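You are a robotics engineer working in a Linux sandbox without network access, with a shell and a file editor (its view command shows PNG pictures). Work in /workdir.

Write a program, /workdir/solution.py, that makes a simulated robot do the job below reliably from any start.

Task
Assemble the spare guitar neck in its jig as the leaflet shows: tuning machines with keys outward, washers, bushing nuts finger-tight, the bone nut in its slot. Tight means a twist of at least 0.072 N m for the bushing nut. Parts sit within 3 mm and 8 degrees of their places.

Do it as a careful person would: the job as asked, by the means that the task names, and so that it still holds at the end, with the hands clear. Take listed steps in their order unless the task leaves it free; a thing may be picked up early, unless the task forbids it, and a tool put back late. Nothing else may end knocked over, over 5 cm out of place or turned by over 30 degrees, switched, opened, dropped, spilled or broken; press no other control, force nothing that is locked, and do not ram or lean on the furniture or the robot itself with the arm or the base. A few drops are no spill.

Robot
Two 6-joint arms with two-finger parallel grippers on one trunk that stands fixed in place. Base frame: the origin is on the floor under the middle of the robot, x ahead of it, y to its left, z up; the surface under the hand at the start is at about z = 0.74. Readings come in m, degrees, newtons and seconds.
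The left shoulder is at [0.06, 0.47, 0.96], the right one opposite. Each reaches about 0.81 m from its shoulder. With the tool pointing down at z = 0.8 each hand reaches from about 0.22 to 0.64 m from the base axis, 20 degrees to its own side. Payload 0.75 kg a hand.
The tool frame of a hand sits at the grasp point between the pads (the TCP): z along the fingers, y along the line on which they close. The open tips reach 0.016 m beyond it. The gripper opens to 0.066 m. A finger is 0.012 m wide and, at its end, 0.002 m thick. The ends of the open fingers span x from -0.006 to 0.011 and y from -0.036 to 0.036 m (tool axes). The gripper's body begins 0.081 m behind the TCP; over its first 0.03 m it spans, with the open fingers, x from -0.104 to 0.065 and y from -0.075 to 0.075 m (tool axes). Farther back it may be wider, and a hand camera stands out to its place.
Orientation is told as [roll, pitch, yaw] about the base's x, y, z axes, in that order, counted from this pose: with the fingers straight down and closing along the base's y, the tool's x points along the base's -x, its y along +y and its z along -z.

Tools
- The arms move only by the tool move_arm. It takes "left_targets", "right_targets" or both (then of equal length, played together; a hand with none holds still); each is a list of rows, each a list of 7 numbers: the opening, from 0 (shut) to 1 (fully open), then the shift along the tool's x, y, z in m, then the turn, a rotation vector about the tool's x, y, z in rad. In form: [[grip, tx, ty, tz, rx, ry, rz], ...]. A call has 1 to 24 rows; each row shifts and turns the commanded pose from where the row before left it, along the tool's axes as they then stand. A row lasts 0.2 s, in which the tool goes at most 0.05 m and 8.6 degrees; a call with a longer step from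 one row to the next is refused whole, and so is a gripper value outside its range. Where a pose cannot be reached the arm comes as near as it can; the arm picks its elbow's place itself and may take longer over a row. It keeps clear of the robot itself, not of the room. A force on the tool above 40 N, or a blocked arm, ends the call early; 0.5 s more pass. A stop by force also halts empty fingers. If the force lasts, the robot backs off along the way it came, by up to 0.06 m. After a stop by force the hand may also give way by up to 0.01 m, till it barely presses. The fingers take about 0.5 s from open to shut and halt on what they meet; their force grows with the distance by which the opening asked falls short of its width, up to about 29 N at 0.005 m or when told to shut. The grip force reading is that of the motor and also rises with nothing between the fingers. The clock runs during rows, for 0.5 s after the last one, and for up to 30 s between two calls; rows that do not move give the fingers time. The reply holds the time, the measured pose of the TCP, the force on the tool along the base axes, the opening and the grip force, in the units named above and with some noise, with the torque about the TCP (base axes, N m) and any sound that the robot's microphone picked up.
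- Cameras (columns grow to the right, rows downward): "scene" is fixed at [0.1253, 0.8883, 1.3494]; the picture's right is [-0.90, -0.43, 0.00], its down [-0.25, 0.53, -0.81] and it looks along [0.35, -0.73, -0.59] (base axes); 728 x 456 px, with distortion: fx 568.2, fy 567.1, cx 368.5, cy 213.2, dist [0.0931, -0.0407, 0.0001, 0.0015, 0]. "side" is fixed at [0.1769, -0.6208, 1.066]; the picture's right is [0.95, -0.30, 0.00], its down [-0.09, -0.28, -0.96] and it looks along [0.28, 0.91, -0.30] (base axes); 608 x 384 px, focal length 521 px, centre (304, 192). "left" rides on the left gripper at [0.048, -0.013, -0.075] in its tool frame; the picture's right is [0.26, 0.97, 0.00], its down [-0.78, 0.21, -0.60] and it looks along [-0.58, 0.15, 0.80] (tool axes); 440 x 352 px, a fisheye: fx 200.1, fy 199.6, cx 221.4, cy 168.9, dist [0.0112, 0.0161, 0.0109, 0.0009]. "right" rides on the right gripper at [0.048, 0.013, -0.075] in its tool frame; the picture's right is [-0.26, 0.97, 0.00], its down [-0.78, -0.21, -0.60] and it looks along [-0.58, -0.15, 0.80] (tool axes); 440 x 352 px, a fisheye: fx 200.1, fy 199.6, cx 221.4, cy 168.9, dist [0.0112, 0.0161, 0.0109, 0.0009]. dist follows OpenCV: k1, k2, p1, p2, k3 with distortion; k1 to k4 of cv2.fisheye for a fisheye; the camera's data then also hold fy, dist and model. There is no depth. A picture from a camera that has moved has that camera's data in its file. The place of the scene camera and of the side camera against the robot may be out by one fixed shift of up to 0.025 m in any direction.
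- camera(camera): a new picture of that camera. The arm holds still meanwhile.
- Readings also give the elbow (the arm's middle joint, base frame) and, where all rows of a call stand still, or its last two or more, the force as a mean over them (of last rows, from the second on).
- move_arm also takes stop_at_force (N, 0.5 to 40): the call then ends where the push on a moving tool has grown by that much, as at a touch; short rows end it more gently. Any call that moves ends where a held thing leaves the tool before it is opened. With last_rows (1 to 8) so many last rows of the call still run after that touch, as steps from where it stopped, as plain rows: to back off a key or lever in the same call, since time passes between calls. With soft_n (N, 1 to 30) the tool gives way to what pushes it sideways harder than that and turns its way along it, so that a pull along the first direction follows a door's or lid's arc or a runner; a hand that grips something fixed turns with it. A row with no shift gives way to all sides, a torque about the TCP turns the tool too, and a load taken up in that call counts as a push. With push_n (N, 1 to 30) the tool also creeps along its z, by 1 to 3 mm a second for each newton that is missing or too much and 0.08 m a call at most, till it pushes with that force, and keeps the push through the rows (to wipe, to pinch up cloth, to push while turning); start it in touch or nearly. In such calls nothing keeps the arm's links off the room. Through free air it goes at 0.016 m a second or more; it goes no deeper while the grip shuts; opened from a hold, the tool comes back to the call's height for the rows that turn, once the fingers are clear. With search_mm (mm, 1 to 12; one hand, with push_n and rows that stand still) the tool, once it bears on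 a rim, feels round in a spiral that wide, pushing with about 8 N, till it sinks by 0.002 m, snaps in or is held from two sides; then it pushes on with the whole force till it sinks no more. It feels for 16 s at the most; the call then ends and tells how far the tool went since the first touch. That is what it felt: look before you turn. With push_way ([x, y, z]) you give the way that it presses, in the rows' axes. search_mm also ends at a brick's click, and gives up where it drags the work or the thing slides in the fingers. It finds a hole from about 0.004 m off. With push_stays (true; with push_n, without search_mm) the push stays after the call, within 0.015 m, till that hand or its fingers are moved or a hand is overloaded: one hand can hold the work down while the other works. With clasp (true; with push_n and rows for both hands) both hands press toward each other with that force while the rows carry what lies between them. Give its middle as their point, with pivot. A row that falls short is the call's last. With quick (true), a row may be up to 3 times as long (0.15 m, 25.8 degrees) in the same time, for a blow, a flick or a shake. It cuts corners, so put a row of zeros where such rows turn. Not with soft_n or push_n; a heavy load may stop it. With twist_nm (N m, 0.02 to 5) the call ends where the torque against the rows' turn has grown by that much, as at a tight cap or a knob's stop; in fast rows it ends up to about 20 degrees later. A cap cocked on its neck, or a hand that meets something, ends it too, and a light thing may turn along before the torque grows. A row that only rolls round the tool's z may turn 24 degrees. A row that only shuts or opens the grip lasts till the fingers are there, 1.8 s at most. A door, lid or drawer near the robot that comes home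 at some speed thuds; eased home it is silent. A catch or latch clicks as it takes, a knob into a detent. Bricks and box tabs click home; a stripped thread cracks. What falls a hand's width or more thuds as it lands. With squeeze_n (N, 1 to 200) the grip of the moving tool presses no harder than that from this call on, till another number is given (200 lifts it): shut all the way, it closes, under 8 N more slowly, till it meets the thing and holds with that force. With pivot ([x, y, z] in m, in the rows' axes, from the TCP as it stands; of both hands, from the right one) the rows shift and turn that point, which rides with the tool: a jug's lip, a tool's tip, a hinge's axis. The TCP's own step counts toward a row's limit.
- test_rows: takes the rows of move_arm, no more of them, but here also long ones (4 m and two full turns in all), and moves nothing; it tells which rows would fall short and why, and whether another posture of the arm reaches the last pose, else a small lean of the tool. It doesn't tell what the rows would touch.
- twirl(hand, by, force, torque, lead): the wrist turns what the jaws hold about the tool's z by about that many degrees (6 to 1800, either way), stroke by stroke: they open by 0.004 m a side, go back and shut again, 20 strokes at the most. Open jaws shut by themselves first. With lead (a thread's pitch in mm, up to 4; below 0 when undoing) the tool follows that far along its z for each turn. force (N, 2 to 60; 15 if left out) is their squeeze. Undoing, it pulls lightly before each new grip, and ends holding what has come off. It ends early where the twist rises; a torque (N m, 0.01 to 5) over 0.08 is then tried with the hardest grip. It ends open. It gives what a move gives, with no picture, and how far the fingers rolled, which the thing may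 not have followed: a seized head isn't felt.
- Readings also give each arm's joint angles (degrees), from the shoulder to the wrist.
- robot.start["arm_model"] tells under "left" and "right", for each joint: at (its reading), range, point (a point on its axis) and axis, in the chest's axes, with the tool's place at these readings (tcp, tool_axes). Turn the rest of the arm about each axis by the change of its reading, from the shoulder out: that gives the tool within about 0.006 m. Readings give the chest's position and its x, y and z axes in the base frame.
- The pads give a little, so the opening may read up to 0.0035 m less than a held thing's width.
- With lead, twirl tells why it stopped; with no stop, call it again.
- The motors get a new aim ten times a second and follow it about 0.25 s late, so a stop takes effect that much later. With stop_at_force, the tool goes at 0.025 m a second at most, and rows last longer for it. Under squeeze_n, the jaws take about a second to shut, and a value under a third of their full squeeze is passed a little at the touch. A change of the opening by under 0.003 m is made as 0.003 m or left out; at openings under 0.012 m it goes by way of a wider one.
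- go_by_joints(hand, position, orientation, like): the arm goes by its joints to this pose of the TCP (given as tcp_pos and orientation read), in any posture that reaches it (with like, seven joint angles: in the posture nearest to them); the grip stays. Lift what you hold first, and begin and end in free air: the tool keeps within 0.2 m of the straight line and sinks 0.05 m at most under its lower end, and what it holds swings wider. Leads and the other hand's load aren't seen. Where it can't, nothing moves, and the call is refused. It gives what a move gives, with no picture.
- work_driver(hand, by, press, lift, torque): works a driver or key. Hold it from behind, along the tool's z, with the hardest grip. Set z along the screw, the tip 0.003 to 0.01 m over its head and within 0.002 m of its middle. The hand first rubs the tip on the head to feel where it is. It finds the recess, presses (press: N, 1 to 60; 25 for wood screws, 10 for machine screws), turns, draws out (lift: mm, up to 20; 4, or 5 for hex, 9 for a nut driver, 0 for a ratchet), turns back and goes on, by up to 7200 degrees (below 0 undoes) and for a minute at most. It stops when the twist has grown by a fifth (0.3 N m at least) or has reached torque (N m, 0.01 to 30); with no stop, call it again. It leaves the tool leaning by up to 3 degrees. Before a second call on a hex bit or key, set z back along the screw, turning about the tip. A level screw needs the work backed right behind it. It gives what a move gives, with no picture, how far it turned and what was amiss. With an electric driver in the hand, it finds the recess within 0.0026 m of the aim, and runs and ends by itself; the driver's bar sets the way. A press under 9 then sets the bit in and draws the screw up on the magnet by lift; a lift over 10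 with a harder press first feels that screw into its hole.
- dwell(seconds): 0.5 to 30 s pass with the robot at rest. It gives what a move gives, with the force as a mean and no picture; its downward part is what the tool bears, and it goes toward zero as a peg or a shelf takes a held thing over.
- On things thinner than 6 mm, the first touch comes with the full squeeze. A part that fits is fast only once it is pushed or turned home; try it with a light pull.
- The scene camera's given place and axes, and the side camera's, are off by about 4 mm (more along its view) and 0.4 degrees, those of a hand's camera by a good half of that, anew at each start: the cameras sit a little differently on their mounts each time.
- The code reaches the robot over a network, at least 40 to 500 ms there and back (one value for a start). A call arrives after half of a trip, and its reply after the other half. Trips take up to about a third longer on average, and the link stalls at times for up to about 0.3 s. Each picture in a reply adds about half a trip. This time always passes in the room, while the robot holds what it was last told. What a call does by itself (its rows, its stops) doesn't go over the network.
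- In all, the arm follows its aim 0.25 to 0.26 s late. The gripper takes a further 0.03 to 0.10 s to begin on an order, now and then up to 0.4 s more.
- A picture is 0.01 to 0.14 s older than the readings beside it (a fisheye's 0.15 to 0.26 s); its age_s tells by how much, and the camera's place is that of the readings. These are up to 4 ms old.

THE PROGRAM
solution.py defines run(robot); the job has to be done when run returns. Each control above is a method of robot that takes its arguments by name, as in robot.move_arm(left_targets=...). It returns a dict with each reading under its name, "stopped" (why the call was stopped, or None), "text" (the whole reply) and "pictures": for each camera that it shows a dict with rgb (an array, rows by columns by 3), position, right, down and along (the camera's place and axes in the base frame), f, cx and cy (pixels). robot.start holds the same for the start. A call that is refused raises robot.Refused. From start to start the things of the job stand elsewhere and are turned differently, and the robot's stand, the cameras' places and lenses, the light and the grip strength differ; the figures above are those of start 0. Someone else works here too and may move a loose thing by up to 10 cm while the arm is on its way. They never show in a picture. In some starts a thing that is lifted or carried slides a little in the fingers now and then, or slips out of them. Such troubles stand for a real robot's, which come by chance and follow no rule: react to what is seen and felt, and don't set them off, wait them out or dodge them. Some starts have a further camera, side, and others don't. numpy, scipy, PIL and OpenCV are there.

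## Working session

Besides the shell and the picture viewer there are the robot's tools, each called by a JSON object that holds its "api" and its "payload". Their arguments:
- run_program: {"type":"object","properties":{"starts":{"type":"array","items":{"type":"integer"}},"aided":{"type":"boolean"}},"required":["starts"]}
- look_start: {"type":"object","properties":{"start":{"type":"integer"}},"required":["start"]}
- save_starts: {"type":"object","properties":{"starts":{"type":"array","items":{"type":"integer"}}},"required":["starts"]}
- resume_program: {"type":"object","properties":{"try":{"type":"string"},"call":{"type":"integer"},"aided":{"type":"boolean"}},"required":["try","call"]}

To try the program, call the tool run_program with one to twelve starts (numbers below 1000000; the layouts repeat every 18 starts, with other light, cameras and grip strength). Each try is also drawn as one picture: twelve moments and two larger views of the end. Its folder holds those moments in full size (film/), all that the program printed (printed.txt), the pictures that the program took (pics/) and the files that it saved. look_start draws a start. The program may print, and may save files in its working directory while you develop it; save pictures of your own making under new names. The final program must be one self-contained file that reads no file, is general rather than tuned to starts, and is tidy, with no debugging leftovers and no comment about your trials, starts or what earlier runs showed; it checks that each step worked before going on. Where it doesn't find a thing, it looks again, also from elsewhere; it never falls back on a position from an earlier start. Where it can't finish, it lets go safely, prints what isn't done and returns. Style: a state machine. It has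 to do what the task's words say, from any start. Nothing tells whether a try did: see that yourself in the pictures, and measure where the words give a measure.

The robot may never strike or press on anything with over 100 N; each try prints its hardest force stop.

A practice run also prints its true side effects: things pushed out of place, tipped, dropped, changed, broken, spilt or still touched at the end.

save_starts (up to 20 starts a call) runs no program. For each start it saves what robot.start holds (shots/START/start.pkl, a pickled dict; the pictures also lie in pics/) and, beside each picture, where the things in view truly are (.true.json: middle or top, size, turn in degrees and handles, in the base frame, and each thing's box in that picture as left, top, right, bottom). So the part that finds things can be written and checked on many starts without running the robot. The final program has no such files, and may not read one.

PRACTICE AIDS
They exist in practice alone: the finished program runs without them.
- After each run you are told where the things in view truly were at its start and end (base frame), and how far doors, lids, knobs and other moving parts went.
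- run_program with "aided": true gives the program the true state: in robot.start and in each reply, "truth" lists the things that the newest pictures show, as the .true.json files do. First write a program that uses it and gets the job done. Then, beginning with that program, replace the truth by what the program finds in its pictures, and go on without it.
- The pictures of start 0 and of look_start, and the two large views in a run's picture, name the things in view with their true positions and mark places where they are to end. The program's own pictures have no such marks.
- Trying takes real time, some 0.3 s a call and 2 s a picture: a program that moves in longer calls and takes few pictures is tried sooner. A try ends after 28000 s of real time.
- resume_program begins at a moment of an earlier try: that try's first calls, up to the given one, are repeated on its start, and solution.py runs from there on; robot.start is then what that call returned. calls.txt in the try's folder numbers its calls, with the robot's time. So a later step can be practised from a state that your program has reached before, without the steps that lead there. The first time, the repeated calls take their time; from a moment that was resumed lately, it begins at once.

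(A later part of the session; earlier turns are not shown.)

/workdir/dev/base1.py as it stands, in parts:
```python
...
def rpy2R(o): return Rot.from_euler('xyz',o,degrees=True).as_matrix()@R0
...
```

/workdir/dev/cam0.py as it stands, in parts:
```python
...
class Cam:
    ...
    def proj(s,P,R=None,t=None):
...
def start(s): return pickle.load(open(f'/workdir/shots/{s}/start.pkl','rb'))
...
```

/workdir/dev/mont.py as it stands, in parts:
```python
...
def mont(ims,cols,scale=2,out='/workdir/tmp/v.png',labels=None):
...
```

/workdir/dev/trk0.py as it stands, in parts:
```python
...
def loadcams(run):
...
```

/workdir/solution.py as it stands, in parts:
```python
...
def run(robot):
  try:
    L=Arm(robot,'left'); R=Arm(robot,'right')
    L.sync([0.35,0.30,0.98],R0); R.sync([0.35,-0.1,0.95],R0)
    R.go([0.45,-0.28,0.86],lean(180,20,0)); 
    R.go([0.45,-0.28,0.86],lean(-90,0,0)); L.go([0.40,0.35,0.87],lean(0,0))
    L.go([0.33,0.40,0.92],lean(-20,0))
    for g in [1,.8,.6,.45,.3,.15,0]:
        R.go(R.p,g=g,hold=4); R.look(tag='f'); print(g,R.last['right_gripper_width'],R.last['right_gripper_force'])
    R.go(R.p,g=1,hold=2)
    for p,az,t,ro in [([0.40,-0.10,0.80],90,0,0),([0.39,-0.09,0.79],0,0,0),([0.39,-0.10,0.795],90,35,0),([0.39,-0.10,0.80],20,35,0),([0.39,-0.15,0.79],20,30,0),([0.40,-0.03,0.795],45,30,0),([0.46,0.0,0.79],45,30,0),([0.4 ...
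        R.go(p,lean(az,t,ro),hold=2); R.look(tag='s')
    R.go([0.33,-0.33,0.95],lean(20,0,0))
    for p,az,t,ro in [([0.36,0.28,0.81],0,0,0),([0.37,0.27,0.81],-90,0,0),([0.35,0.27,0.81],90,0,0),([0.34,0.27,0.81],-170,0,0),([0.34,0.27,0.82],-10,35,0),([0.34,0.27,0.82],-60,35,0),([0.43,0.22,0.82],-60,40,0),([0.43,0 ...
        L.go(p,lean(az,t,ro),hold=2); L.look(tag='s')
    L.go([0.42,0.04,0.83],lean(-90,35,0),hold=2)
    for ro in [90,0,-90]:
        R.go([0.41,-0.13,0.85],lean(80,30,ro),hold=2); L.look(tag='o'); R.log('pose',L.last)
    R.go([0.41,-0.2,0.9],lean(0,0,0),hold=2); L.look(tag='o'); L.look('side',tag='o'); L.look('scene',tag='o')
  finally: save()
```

View /workdir/tmp/v.png

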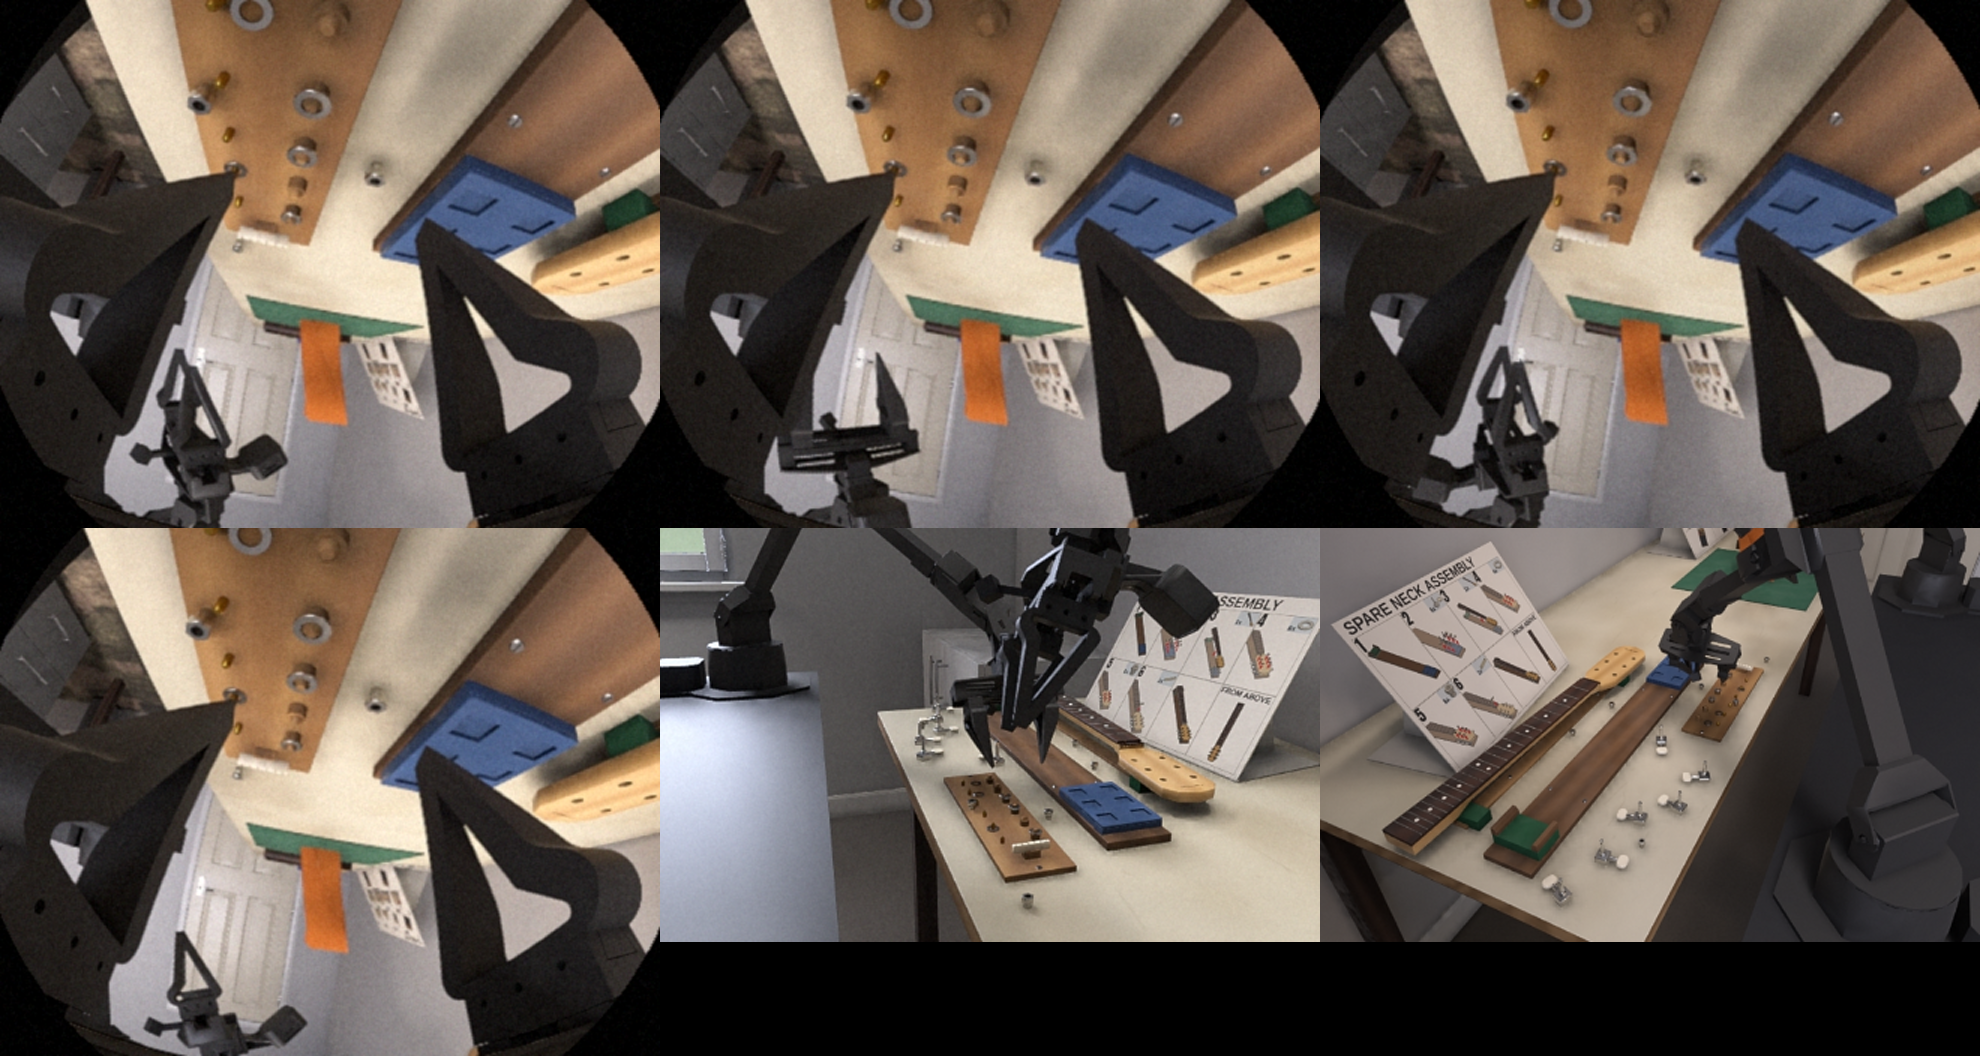

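View /workdir/tmp/v2.png

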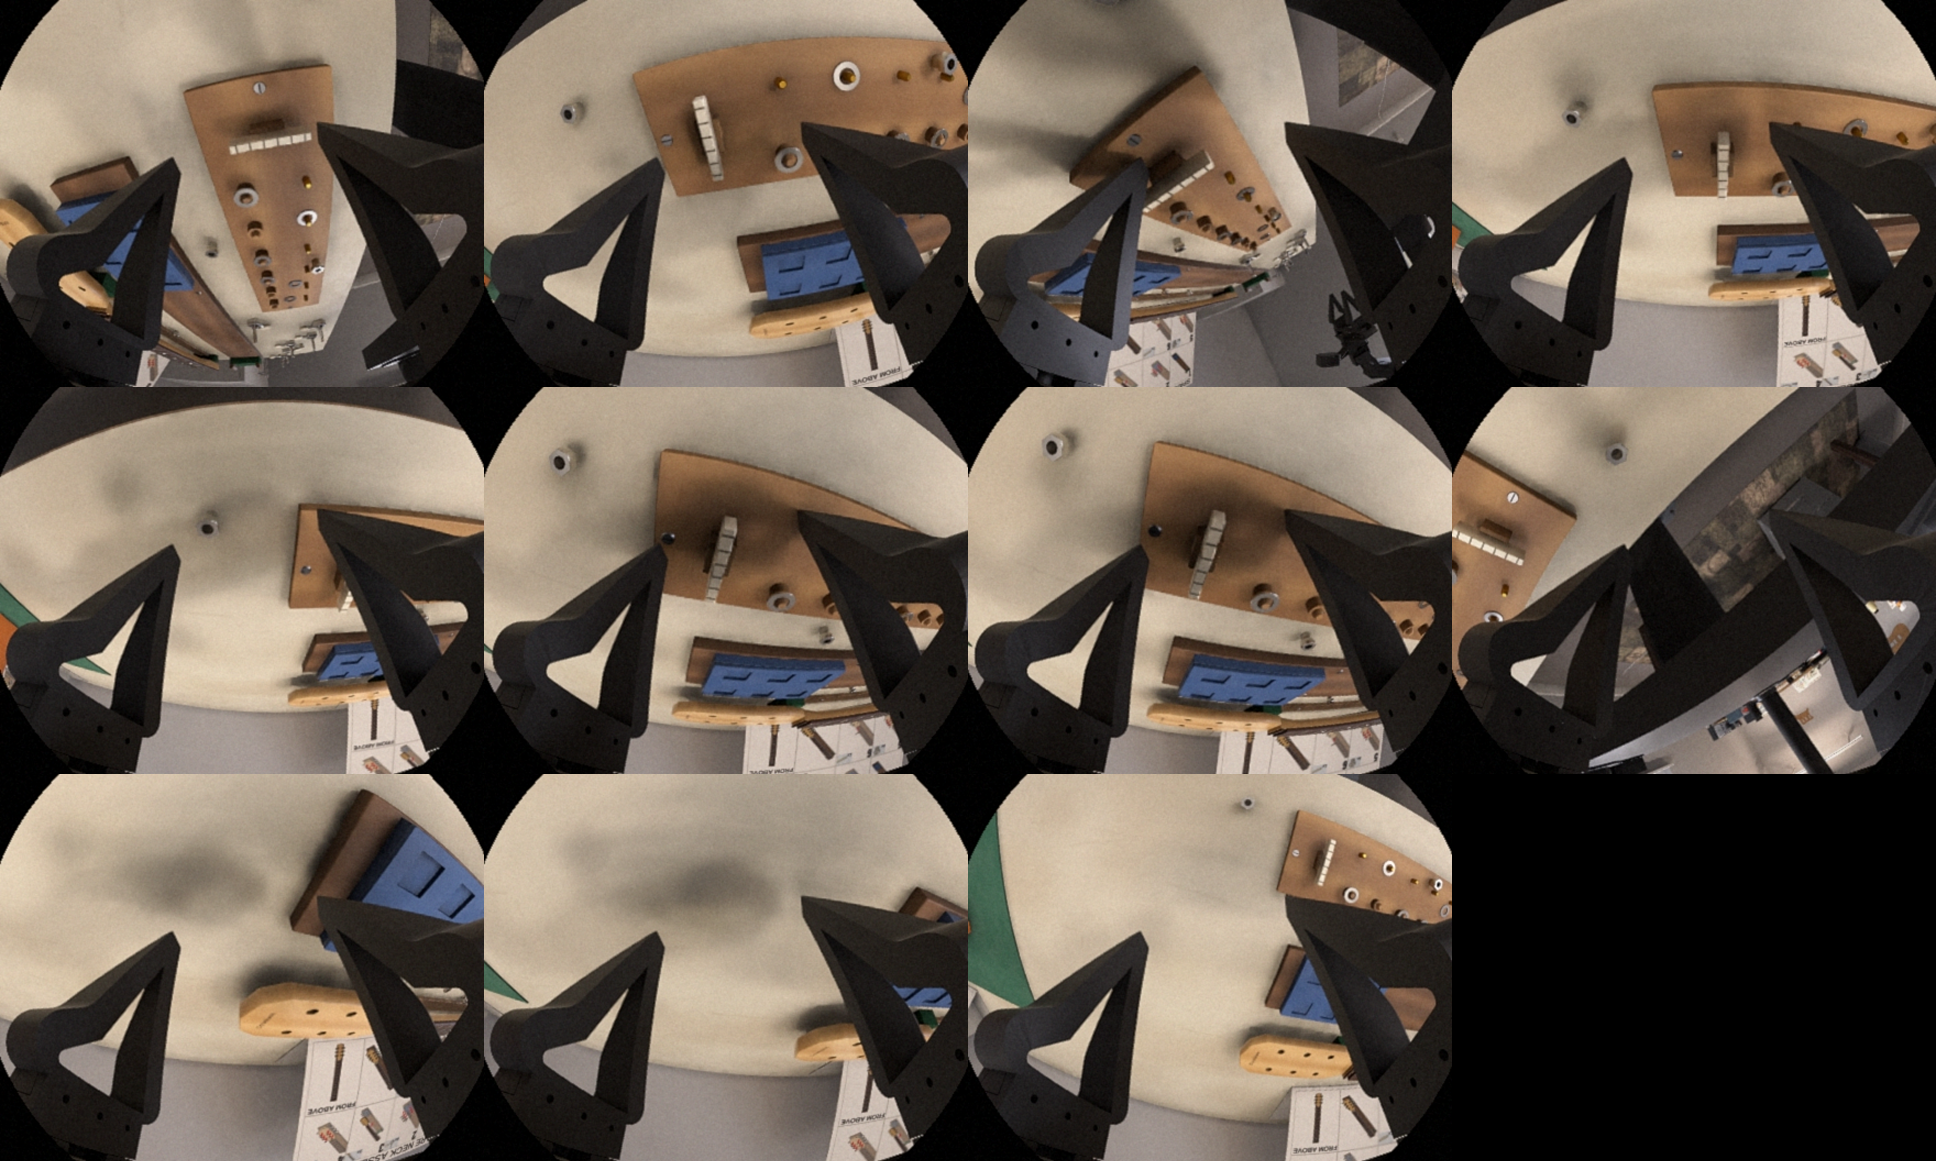

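View /workdir/tmp/v3.png

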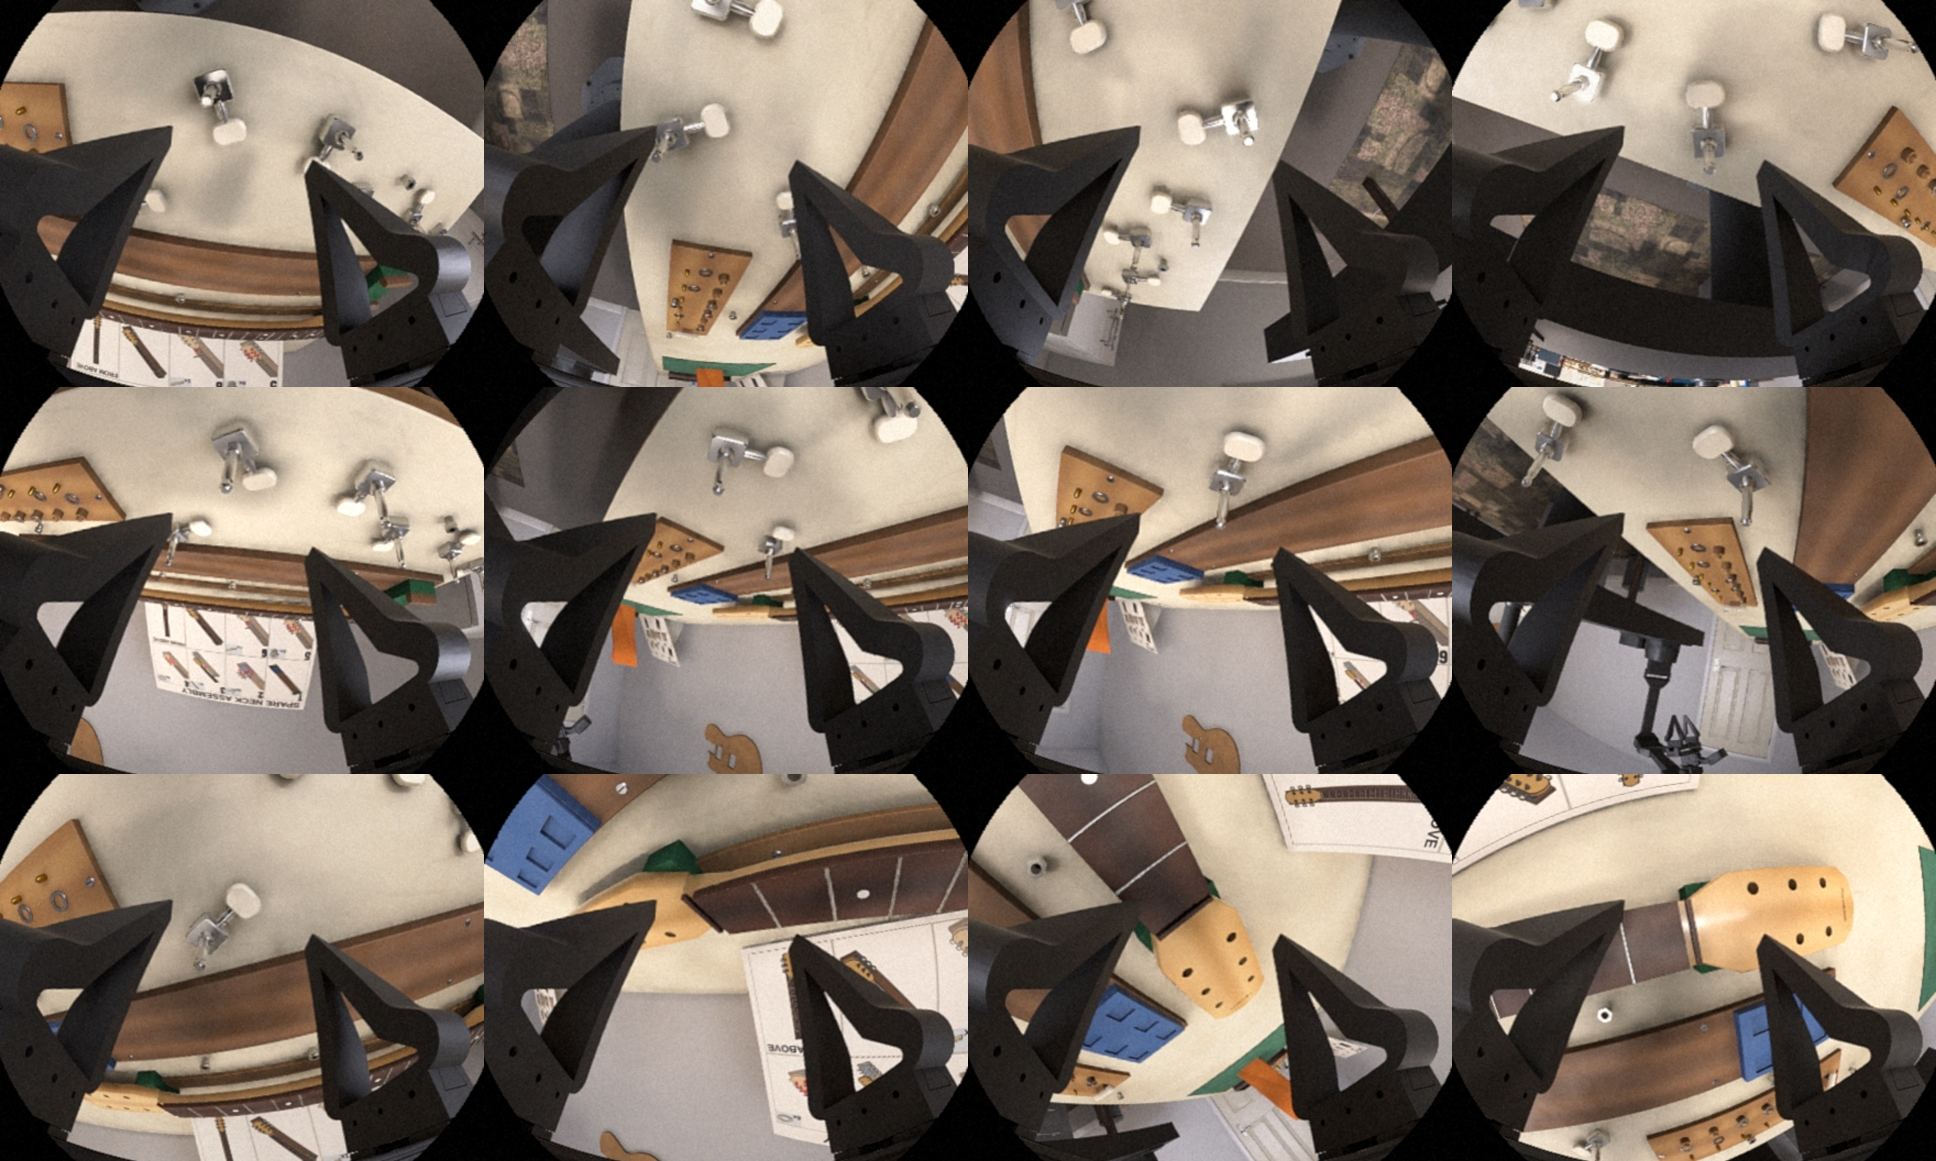

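```bash
cd /workdir/dev; cat > /workdir/tmp/f1.py <<'E'
import sys; sys.path.insert(0,'/workdir/dev')
from trk0 import *; from mont import mont; from kin0 import *
C=[c for c in loadcams('007_start0') if c.e['tag']=='f']
ims=[]
for c in [C[0],C[3],C[5],C[6]]:
    r=c.e['reply']; p=np.array(r['right_tcp_pos']); R=rpy2R(r['right_orientation'])
    print((c.t-p)@R*1000, (R.T@c.R).round(4).tolist(), c.f,c.fy,c.cx,c.cy,c.d)
    im=(255*(c.img[95:215,120:330]/255.)**0.55).astype(np.uint8)
    ims.append(im)
mont(ims,2,4.5)
E
python3 /workdir/tmp/f1.py; python3 kfit.py | grep -A7 "\['grav'\]" | head -40
```

```text
[ 47.53187279  12.85783333 -73.87399536] [[-0.2541, -0.7766, -0.5764], [0.9672, -0.204, -0.1516], [0.0001, -0.596, 0.803]] 200.1 199.6 221.4 168.9 [0.0112 0.0161 0.0109 0.0009]
[ 47.30578346  13.07128822 -73.85089218] [[-0.2552, -0.7766, -0.5761], [0.9669, -0.2043, -0.1529], [0.001, -0.596, 0.803]] 200.1 199.6 221.4 168.9 [0.0112 0.0161 0.0109 0.0009]
[ 47.60698277  13.27374124 -73.75983314] [[-0.2551, -0.7764, -0.5763], [0.9669, -0.2039, -0.1534], [0.0016, -0.5964, 0.8027]] 200.1 199.6 221.4 168.9 [0.0112 0.0161 0.0109 0.0009]
[ 47.47882569  13.11368485 -73.89162592] [[-0.2549, -0.7767, -0.5759], [0.967, -0.2044, -0.1524], [0.0007, -0.5957, 0.8032]] 200.1 199.6 221.4 168.9 [0.0112 0.0161 0.0109 0.0009]
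006_start0 right ['grav'] cost 17 med [0.17 0.21 0.29 0.06 0.08 0.04]
     off [-0.07 -0.73  0.68  0.42 -0.64 -3.77]
     mt [-1.26 -1.93  3.66]
     mr [ 0.24 -0.25 -0.24]
     bt [ 1.01 -0.7  -0.59]
     br [ 0.07  0.37 -0.  ]
     grav [ 0.    0.03 -0.06 -0.11 -0.23  0.35]
006_start0 right ['grav', 'gsign'] cost 16 med [0.15 0.19 0.26 0.05 0.08 0.03]
--
006_start0 left ['grav'] cost 34 med [0.33 0.32 0.36 0.07 0.12 0.06]
     off [-0.05  0.14 -0.15  0.25  0.42  1.69]
     mt [1.54 1.27 1.57]
     mr [-0.13 -0.18  0.12]
     bt [ 1.27 -0.16 -0.83]
     br [ 0.04  0.04 -0.  ]
     grav [-0.    0.01 -0.02 -0.3  -0.34 -0.03]
006_start0 left ['grav', 'gsign'] cost 34 med [0.29 0.28 0.37 0.08 0.11 0.06]
--
006_start20 right ['grav'] cost 94 med [0.31 0.33 0.31 0.05 0.06 0.07]
     off [ 0.2   0.25  0.01 -0.77  1.32  3.01]
     mt [ 3.15  2.26 -0.08]
     mr [0.07 0.12 0.21]
     bt [4.18 0.39 0.28]
     br [-0.13 -0.01  0.  ]
     grav [ 0.    0.   -0.05 -0.24 -0.2   0.47]
006_start20 right ['grav', 'gsign'] cost 93 med [0.35 0.3  0.29 0.05 0.07 0.07]
--
006_start20 left ['grav'] cost 69 med [0.41 0.54 0.41 0.1  0.11 0.06]
     off [-0.26  0.29 -0.43  1.16  3.18  0.31]
     mt [2.05 1.51 0.68]
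     mr [-0.18  0.1  -0.03]
     bt [10.57 -1.37 -0.39]
     br [ 0.08 -0.1  -0.  ]
     grav [ 0.    0.    0.09 -0.07 -0.26  0.15]
006_start20 left ['grav', 'gsign'] cost 69 med [0.39 0.56 0.42 0.1  0.1  0.06]
```

View /workdir/tmp/v.png

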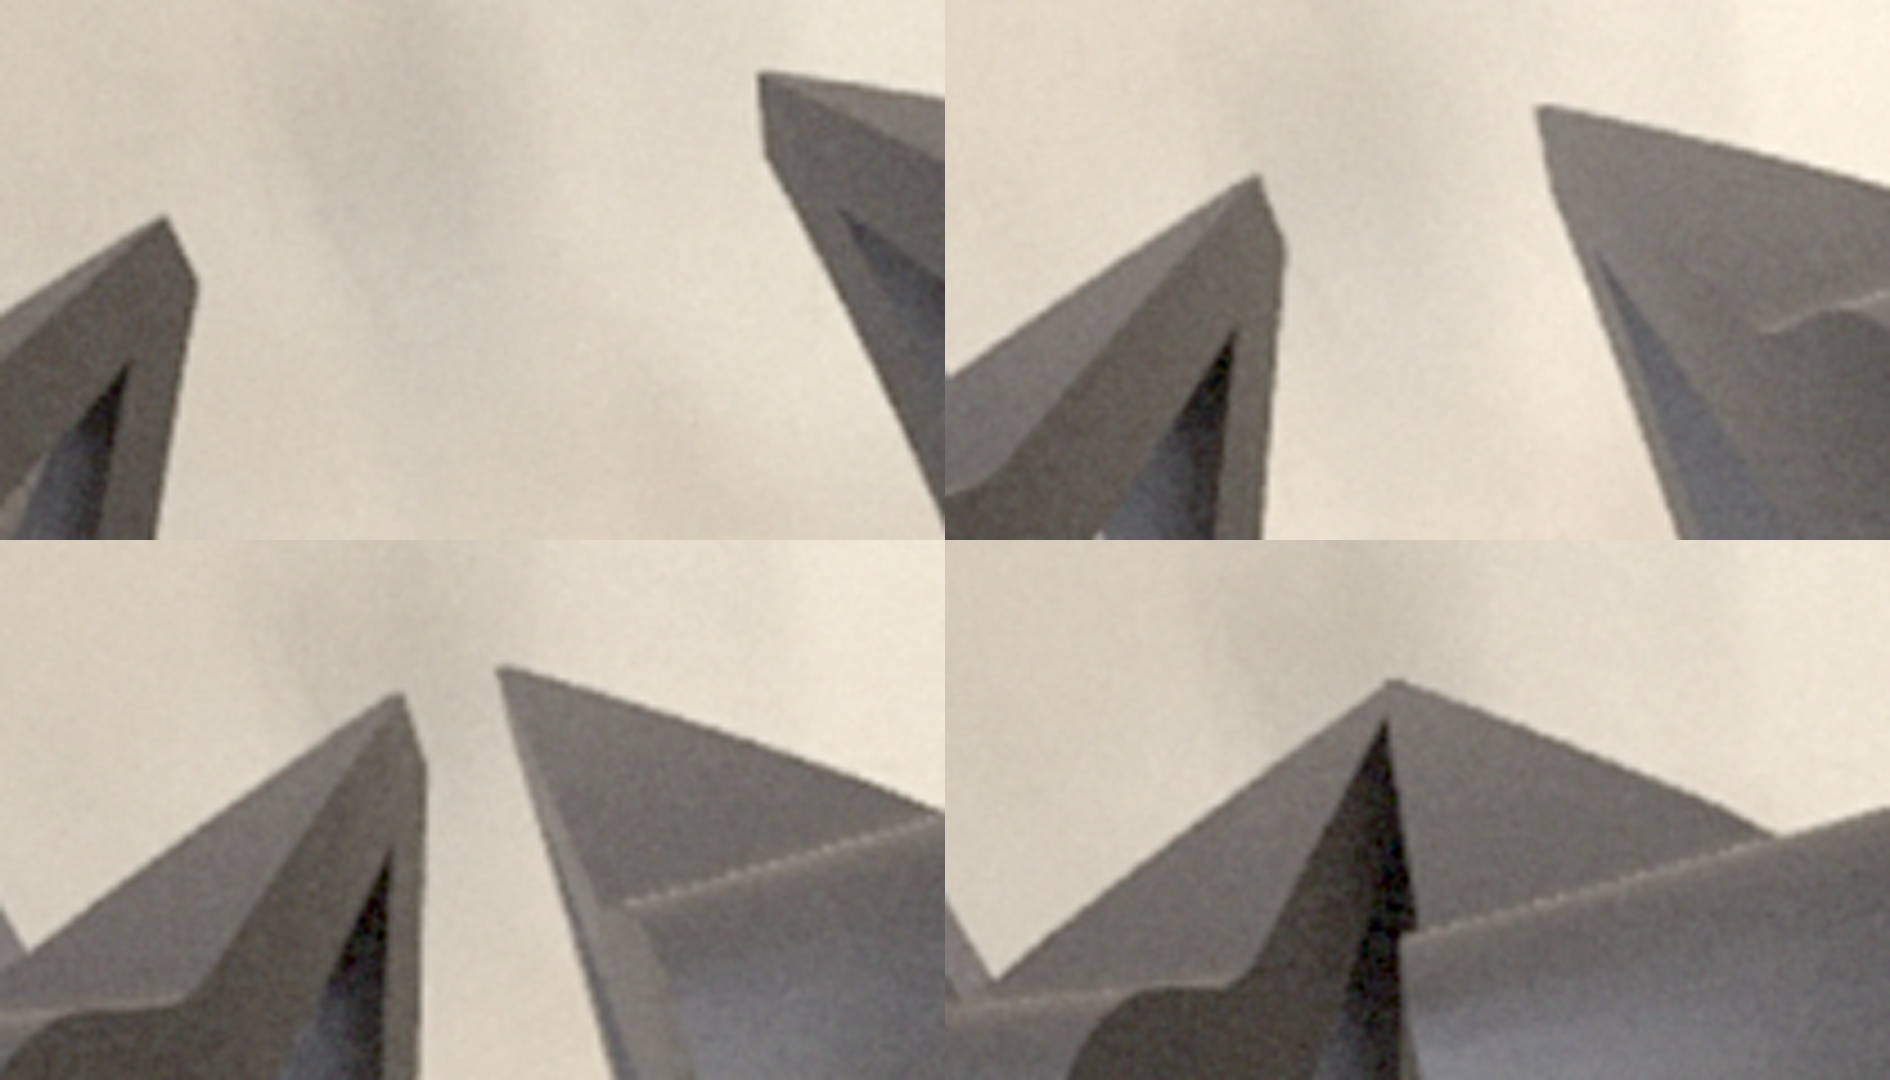

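```bash
cd /workdir/dev; cat > /workdir/tmp/f2.py <<'E'
import sys; sys.path.insert(0,'/workdir/dev')
from trk0 import *; from mont import mont; from kin0 import *
from scipy.optimize import least_squares
np.set_printoptions(precision=2,suppress=True,linewidth=200)
C=[c for c in loadcams('007_start0') if c.e['tag']=='f']
Rm=np.array([[-0.2549, -0.7766, -0.5761], [0.967, -0.2042, -0.1524], [0.0, -0.596, 0.803]]); u,_,v=np.linalg.svd(Rm); Rm=u@v
t0=np.array([47.5,13,-73.85])+[-1.26,-1.93,3.66]
R0_=Rot.from_rotvec(np.radians([.24,-.25,-.24])).as_matrix()@Rm
for c in C: c.cx-=.5; c.cy-=.5; c.w=c.e['reply']['right_gripper_width']*1000
def px(p,k): return np.array([120+(p[0]-945*(k%2)+.5)/4.5-.5,95+(p[1]-540*(k//2)+.5)/4.5-.5])
# rough triangulation
obs={'top':[(0,-1,(165,215)),(0,1,(758,72)),(1,-1,(1258,174)),(1,1,(1536,105)),(2,-1,(402,692)),(2,1,(496,667))],
     'low':[(0,-1,(198,286)),(0,1,(765,157)),(1,-1,(1285,247)),(1,1,(1553,187)),(2,-1,(426,766))],
     'hole':[(0,-1,(132,360)),(0,1,(836,204)),(1,-1,(1237,328)),(1,1,(1597,248)),(2,-1,(392,846))]}
CC=[C[0],C[3],C[5],C[6]]
for n,O in obs.items():
    def f(x): return np.concatenate([CC[k].proj([x[0],s*(CC[k].w/2+x[1])+x[3],x[2]],R0_,t0)-px(p,k) for k,s,p in O])
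    r=least_squares(f,[0,0,10,0]); print(n,r.x,r.fun)
def edges(g,w,s):
    x1,x2,zt,y0,th,a,dx2,dx3,dy3,zz=g
    A=np.array([x1,s*(w/2+y0),zt]); B=np.array([x2,s*(w/2+y0),zt+zz]); 
    return [(A,B,.15,.85),(B,B+np.array([dx2,s*a,-1])*45,.06,1),(A+[0,s*th,0],A+[0,s*th,0]+np.array([dx3,s*dy3,-1])*25,.08,1)]
def meas(c,P,T,rng,R,t):
    uv=c.proj(P,R,t); d=c.proj(P+T*.01,R,t)-uv; d/=np.linalg.norm(d,axis=1)[:,None]; N=np.c_[-d[:,1],d[:,0]]
    s=np.arange(-rng-1,rng+1.01,.25); q=(uv[:,None]+s[None,:,None]*N[:,None]).astype(np.float32)
    pr=cv2.remap(c.img.astype(np.float32).mean(2),q[...,0],q[...,1],cv2.INTER_CUBIC); g=np.abs(pr[:,6:]-pr[:,:-6]); ss=s[3:-3]
    k=g[:,1:-1].argmax(1)+1; i=np.arange(len(k)); a,b,cc=g[i,k-1],g[i,k],g[i,k+1]
    off=ss[k]+.125*(a-cc)/np.minimum(a-2*b+cc,-1e-6)
    return uv+off[:,None]*N,N,b>50
g=np.array([6,-4,16,0,.5,0.03,-.2,.25,.35,0]); x=np.zeros(6)
def pose(x): return Rot.from_rotvec(np.radians(x[3:])).as_matrix()@R0_,t0+x[:3]
def pts(g,w,s):
    P=[];T=[]
    for A,B,f0,f1 in edges(g,w,s):
        f=np.linspace(f0,f1,14); P.append(A+(B-A)*f[:,None]); T.append(np.tile((B-A)/np.linalg.norm(B-A),(14,1)))
    return np.concatenate(P),np.concatenate(T)
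g0=g.copy()
for rng in [14,10,6,4,3,2,2]:
    M=[(c,s,*meas(c,*pts(g,c.w,s),rng,*pose(x))) for c in C[:6] for s in(-1,1)]
    def f(v): return np.concatenate([(((c.proj(pts(v[:10],c.w,s)[0],*pose(v[10:]))-U)*N).sum(1)*ok)/.15 for c,s,U,N,ok in M]+[v[10:]/[.05,1,.05,.2,.2,.2],(v[:10]-g0)/[5,5,5,1,1,.1,.3,.3,.3,1]])
    r=least_squares(f,np.r_[g,x],loss='soft_l1'); g,x=r.x[:10],r.x[10:]
    print(rng,np.array2string(g,precision=3),x,np.median(abs(r.fun[r.fun!=0]))*.15*1.48)
ims=[]
for c in C[:6:2]+[C[5]]:
    im=cv2.resize(c.img,None,fx=4,fy=4,interpolation=cv2.INTER_CUBIC)
    for s in(-1,1):
        for p in c.proj(pts(g,c.w,s)[0],*pose(x)): cv2.circle(im,tuple(((p+.5)*64-8).astype(int)),24,(0,255,0),-1,cv2.LINE_AA,4)
    ims.append(im[380:1000,400:1450])
mont(ims,2,.8)
E
python3 /workdir/tmp/f2.py
```

```text
top [ 8.54  0.09 15.51  0.25] [-0.11 -0.67  0.16  0.53 -0.19 -0.34  0.02  0.55 -0.06 -0.39  0.09  0.26]
low [-1.38  0.17 15.76  0.18] [-0.04 -0.97  0.26 -0.06  0.03  0.13 -0.18  0.38 -0.07  0.45]
hole [ 1.09  2.33 -1.33  0.17] [ 0.03 -0.1   0.42  1.48 -0.07 -0.81 -0.1   0.06 -0.29 -0.68]
14 [ 8.2   -1.476 15.968 -0.038  1.942  0.096 -0.354  0.208  0.412 -0.686] [-0.    0.11  0.   -0.04 -0.02  0.41] 0.18147520433606604
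10 [ 8.279 -1.464 15.734 -0.058  2.031  0.1   -0.361  0.196  0.443  0.038] [-0.   -0.06  0.   -0.15 -0.01  0.37] 0.16259139660670047
6 [ 8.254 -1.482 15.826 -0.045  1.992  0.1   -0.362  0.197  0.443 -0.077] [-0.   -0.03  0.   -0.14 -0.01  0.37] 0.16415167945312098
4 [ 8.256 -1.493 15.796 -0.051  2.053  0.1   -0.36   0.198  0.44  -0.063] [-0.   -0.04  0.   -0.14 -0.01  0.37] 0.16588470019967655
3 [ 8.255 -1.504 15.805 -0.045  2.035  0.1   -0.36   0.198  0.44  -0.048] [-0.   -0.03  0.   -0.14 -0.01  0.38] 0.15499027295425993
2 [ 8.242 -1.475 15.793 -0.051  2.085  0.101 -0.361  0.199  0.438 -0.08 ] [-0.   -0.01  0.   -0.12 -0.01  0.38] 0.17141872112495307
2 [ 8.287 -1.489 15.81  -0.05   1.944  0.1   -0.36   0.196  0.444 -0.08 ] [-0.   -0.04  0.   -0.14 -0.01  0.37] 0.16455243444035614
```

View /workdir/tmp/v.png

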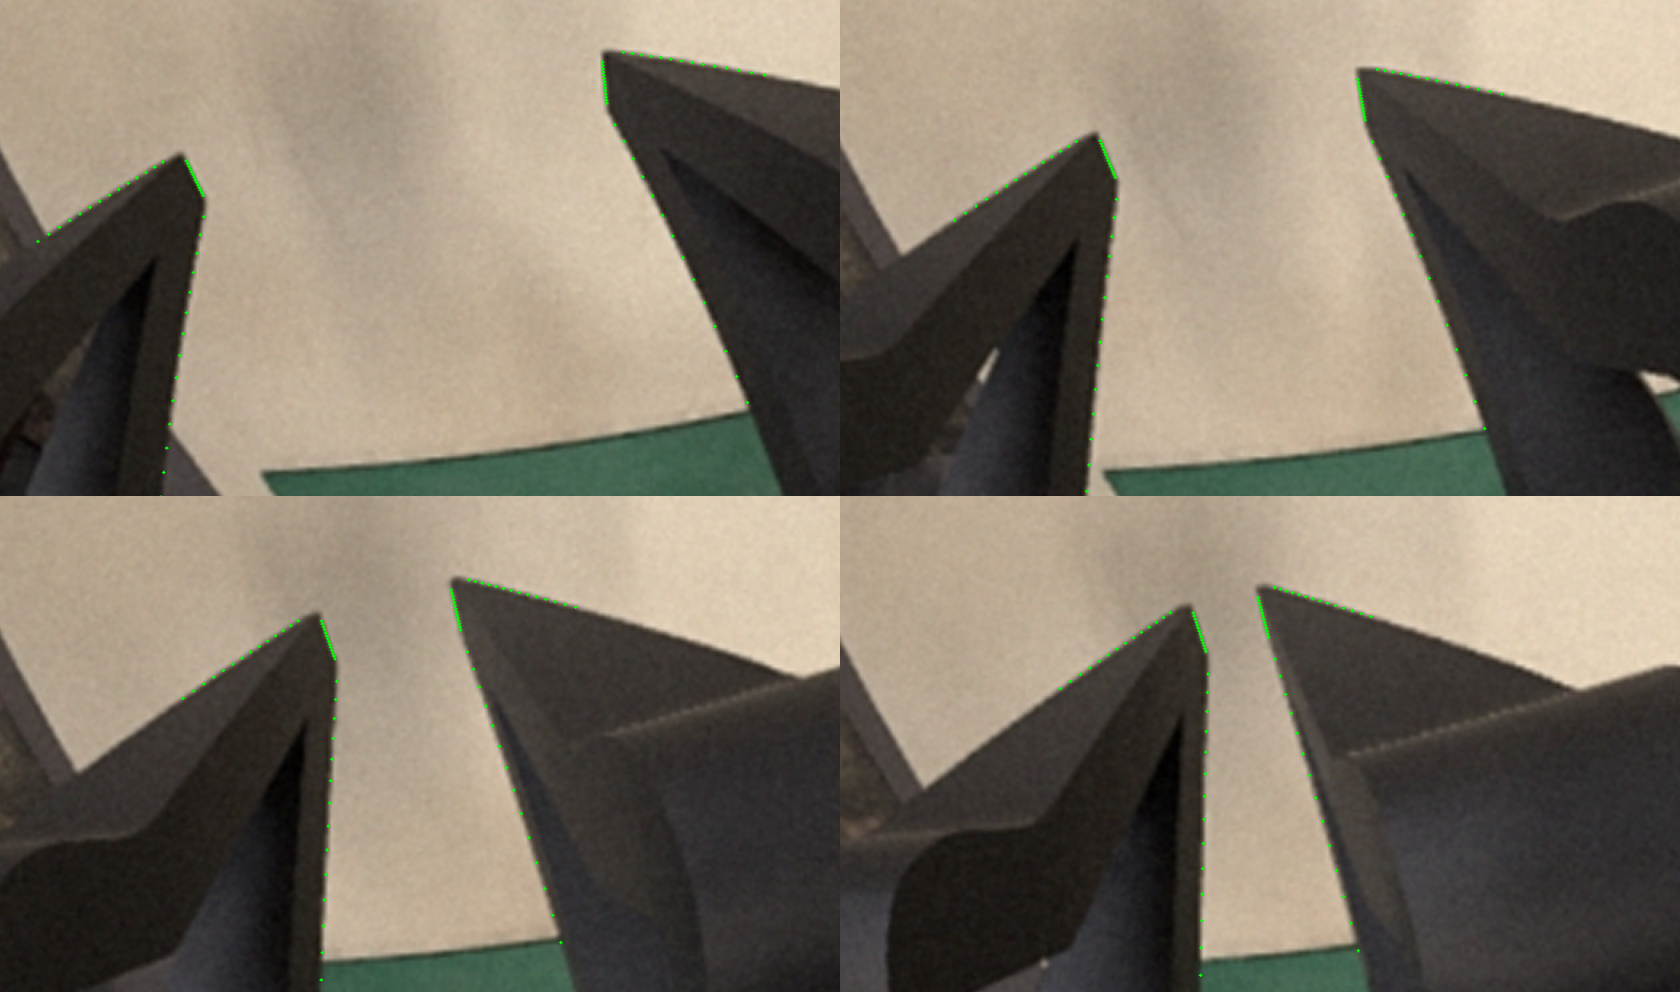

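```bash
cd /workdir/dev; cat > /workdir/tmp/f3.py <<'E'
import sys; sys.path.insert(0,'/workdir/dev')
from trk0 import *; from mont import mont; from kin0 import *
import cam0
np.set_printoptions(precision=4,suppress=True,linewidth=200)
for s in [0,1,2,5,13,36]:
    st=cam0.start(s)
    for side in('left','right'):
        c=Cam(st['pictures'][side]); p=np.array(st[side+'_tcp_pos']); R=rpy2R(st[side+'_orientation'])
        print(s,side,(c.t-p)@R*1000,(R.T@c.R)[:,2],c.f,c.cx,c.cy,c.img.shape,st['pictures'][side]['position'],st['pictures'][side]['along'])
C=loadcams('007_start0'); R=[c for c in C if c.e['tag']=='s' and c.side=='right']; L=[c for c in C if c.e['tag']=='s' and c.side=='left']; O=[c for c in C if c.e['tag']=='o']
def crop(c,x,y,h=32): 
    x=int(x/1.1);y=int(y/1.1); im=np.pad(c.img,((h,h),(h,h),(0,0)))[y:y+2*h,x:x+2*h]; return cv2.resize(im,(384,384),interpolation=cv2.INTER_LANCZOS4)
ims=[crop(R[4],208,525-387,20),crop(R[5],562-484,460-387,20),crop(R[3],1575-1452,113,20),crop(O[0],200/1.5*1.1,100/1.5*1.1,20),crop(O[0],374/1.5*1.1,175/1.5*1.1,20),
 crop(L[4],240,460-387,42),crop(L[5],745-484,460-387,42),crop(L[6],1235-968,475-387,48),crop(L[7],1735-1452,475-387,48),crop(L[0],220,105,42),
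 crop(R[1],710-484,138,45),crop(R[0],270,140,45),crop(R[5],780-484,600-387,25),crop(O[0],310/1.5*1.1,125/1.5*1.1,35),crop(L[11],1695-1452,935-774,45)]
mont(ims,5,1)
E
python3 /workdir/tmp/f3.py
```

```text
0 left [ 47.5197 -13.356  -74.2314] [-0.5758  0.1553  0.8027] 200.1 221.4 168.9 (352, 440, 3) [0.3051 0.2124 1.139 ] [ 0.5637  0.1631 -0.8097]
0 right [ 47.2347  12.4796 -73.8252] [-0.5761 -0.1508  0.8034] 200.1 221.4 168.9 (352, 440, 3) [ 0.3031 -0.0209  1.0665] [ 0.566  -0.1637 -0.808 ]
1 left [ 47.4371 -13.0102 -74.4722] [-0.5769  0.1518  0.8026] 200.1 221.4 168.9 (352, 440, 3) [0.3817 0.3524 1.0861] [ 0.5614  0.156  -0.8128]
1 right [ 47.0316  12.6924 -74.113 ] [-0.5774 -0.1531  0.802 ] 200.1 221.4 168.9 (352, 440, 3) [ 0.3036 -0.0154  1.0363] [ 0.5685 -0.1669 -0.8055]
2 left [ 47.2519 -12.5394 -74.6493] [-0.5753  0.1526  0.8036] 200.1 221.4 168.9 (352, 440, 3) [0.3065 0.2115 1.088 ] [ 0.5629  0.1628 -0.8103]
2 right [ 47.6403  12.9313 -74.2791] [-0.575  -0.153   0.8037] 200.1 221.4 168.9 (352, 440, 3) [ 0.2988 -0.0513  1.037 ] [ 0.5649 -0.1631 -0.8089]
5 left [ 46.8995 -12.0875 -74.7515] [-0.5765  0.1521  0.8028] 200.1 221.4 168.9 (352, 440, 3) [0.2599 0.1655 1.1433] [ 0.5659  0.1627 -0.8083]
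5 right [ 48.1147  12.7054 -73.862 ] [-0.5765 -0.1544  0.8024] 200.1 221.4 168.9 (352, 440, 3) [ 0.2822 -0.1122  1.0641] [ 0.5644 -0.165  -0.8089]
13 left [ 47.9827 -12.0719 -74.527 ] [-0.5756  0.1531  0.8033] 200.1 221.4 168.9 (352, 440, 3) [0.3692 0.1847 1.0391] [ 0.5619  0.1619 -0.8113]
13 right [ 47.935   12.3158 -73.899 ] [-0.5753 -0.1524  0.8036] 200.1 221.4 168.9 (352, 440, 3) [ 0.2827 -0.1131  1.1201] [ 0.5663 -0.1606 -0.8084]
36 left [ 48.2144 -13.0063 -74.1743] [-0.5774  0.152   0.8022] 200.1 221.4 168.9 (352, 440, 3) [0.2798 0.2473 1.1121] [ 0.5665  0.1594 -0.8085]
36 right [ 47.582   12.4501 -73.6954] [-0.5775 -0.1521  0.8021] 200.1 221.4 168.9 (352, 440, 3) [ 0.2913 -0.0849  1.0757] [ 0.5669 -0.1655 -0.807 ]
```

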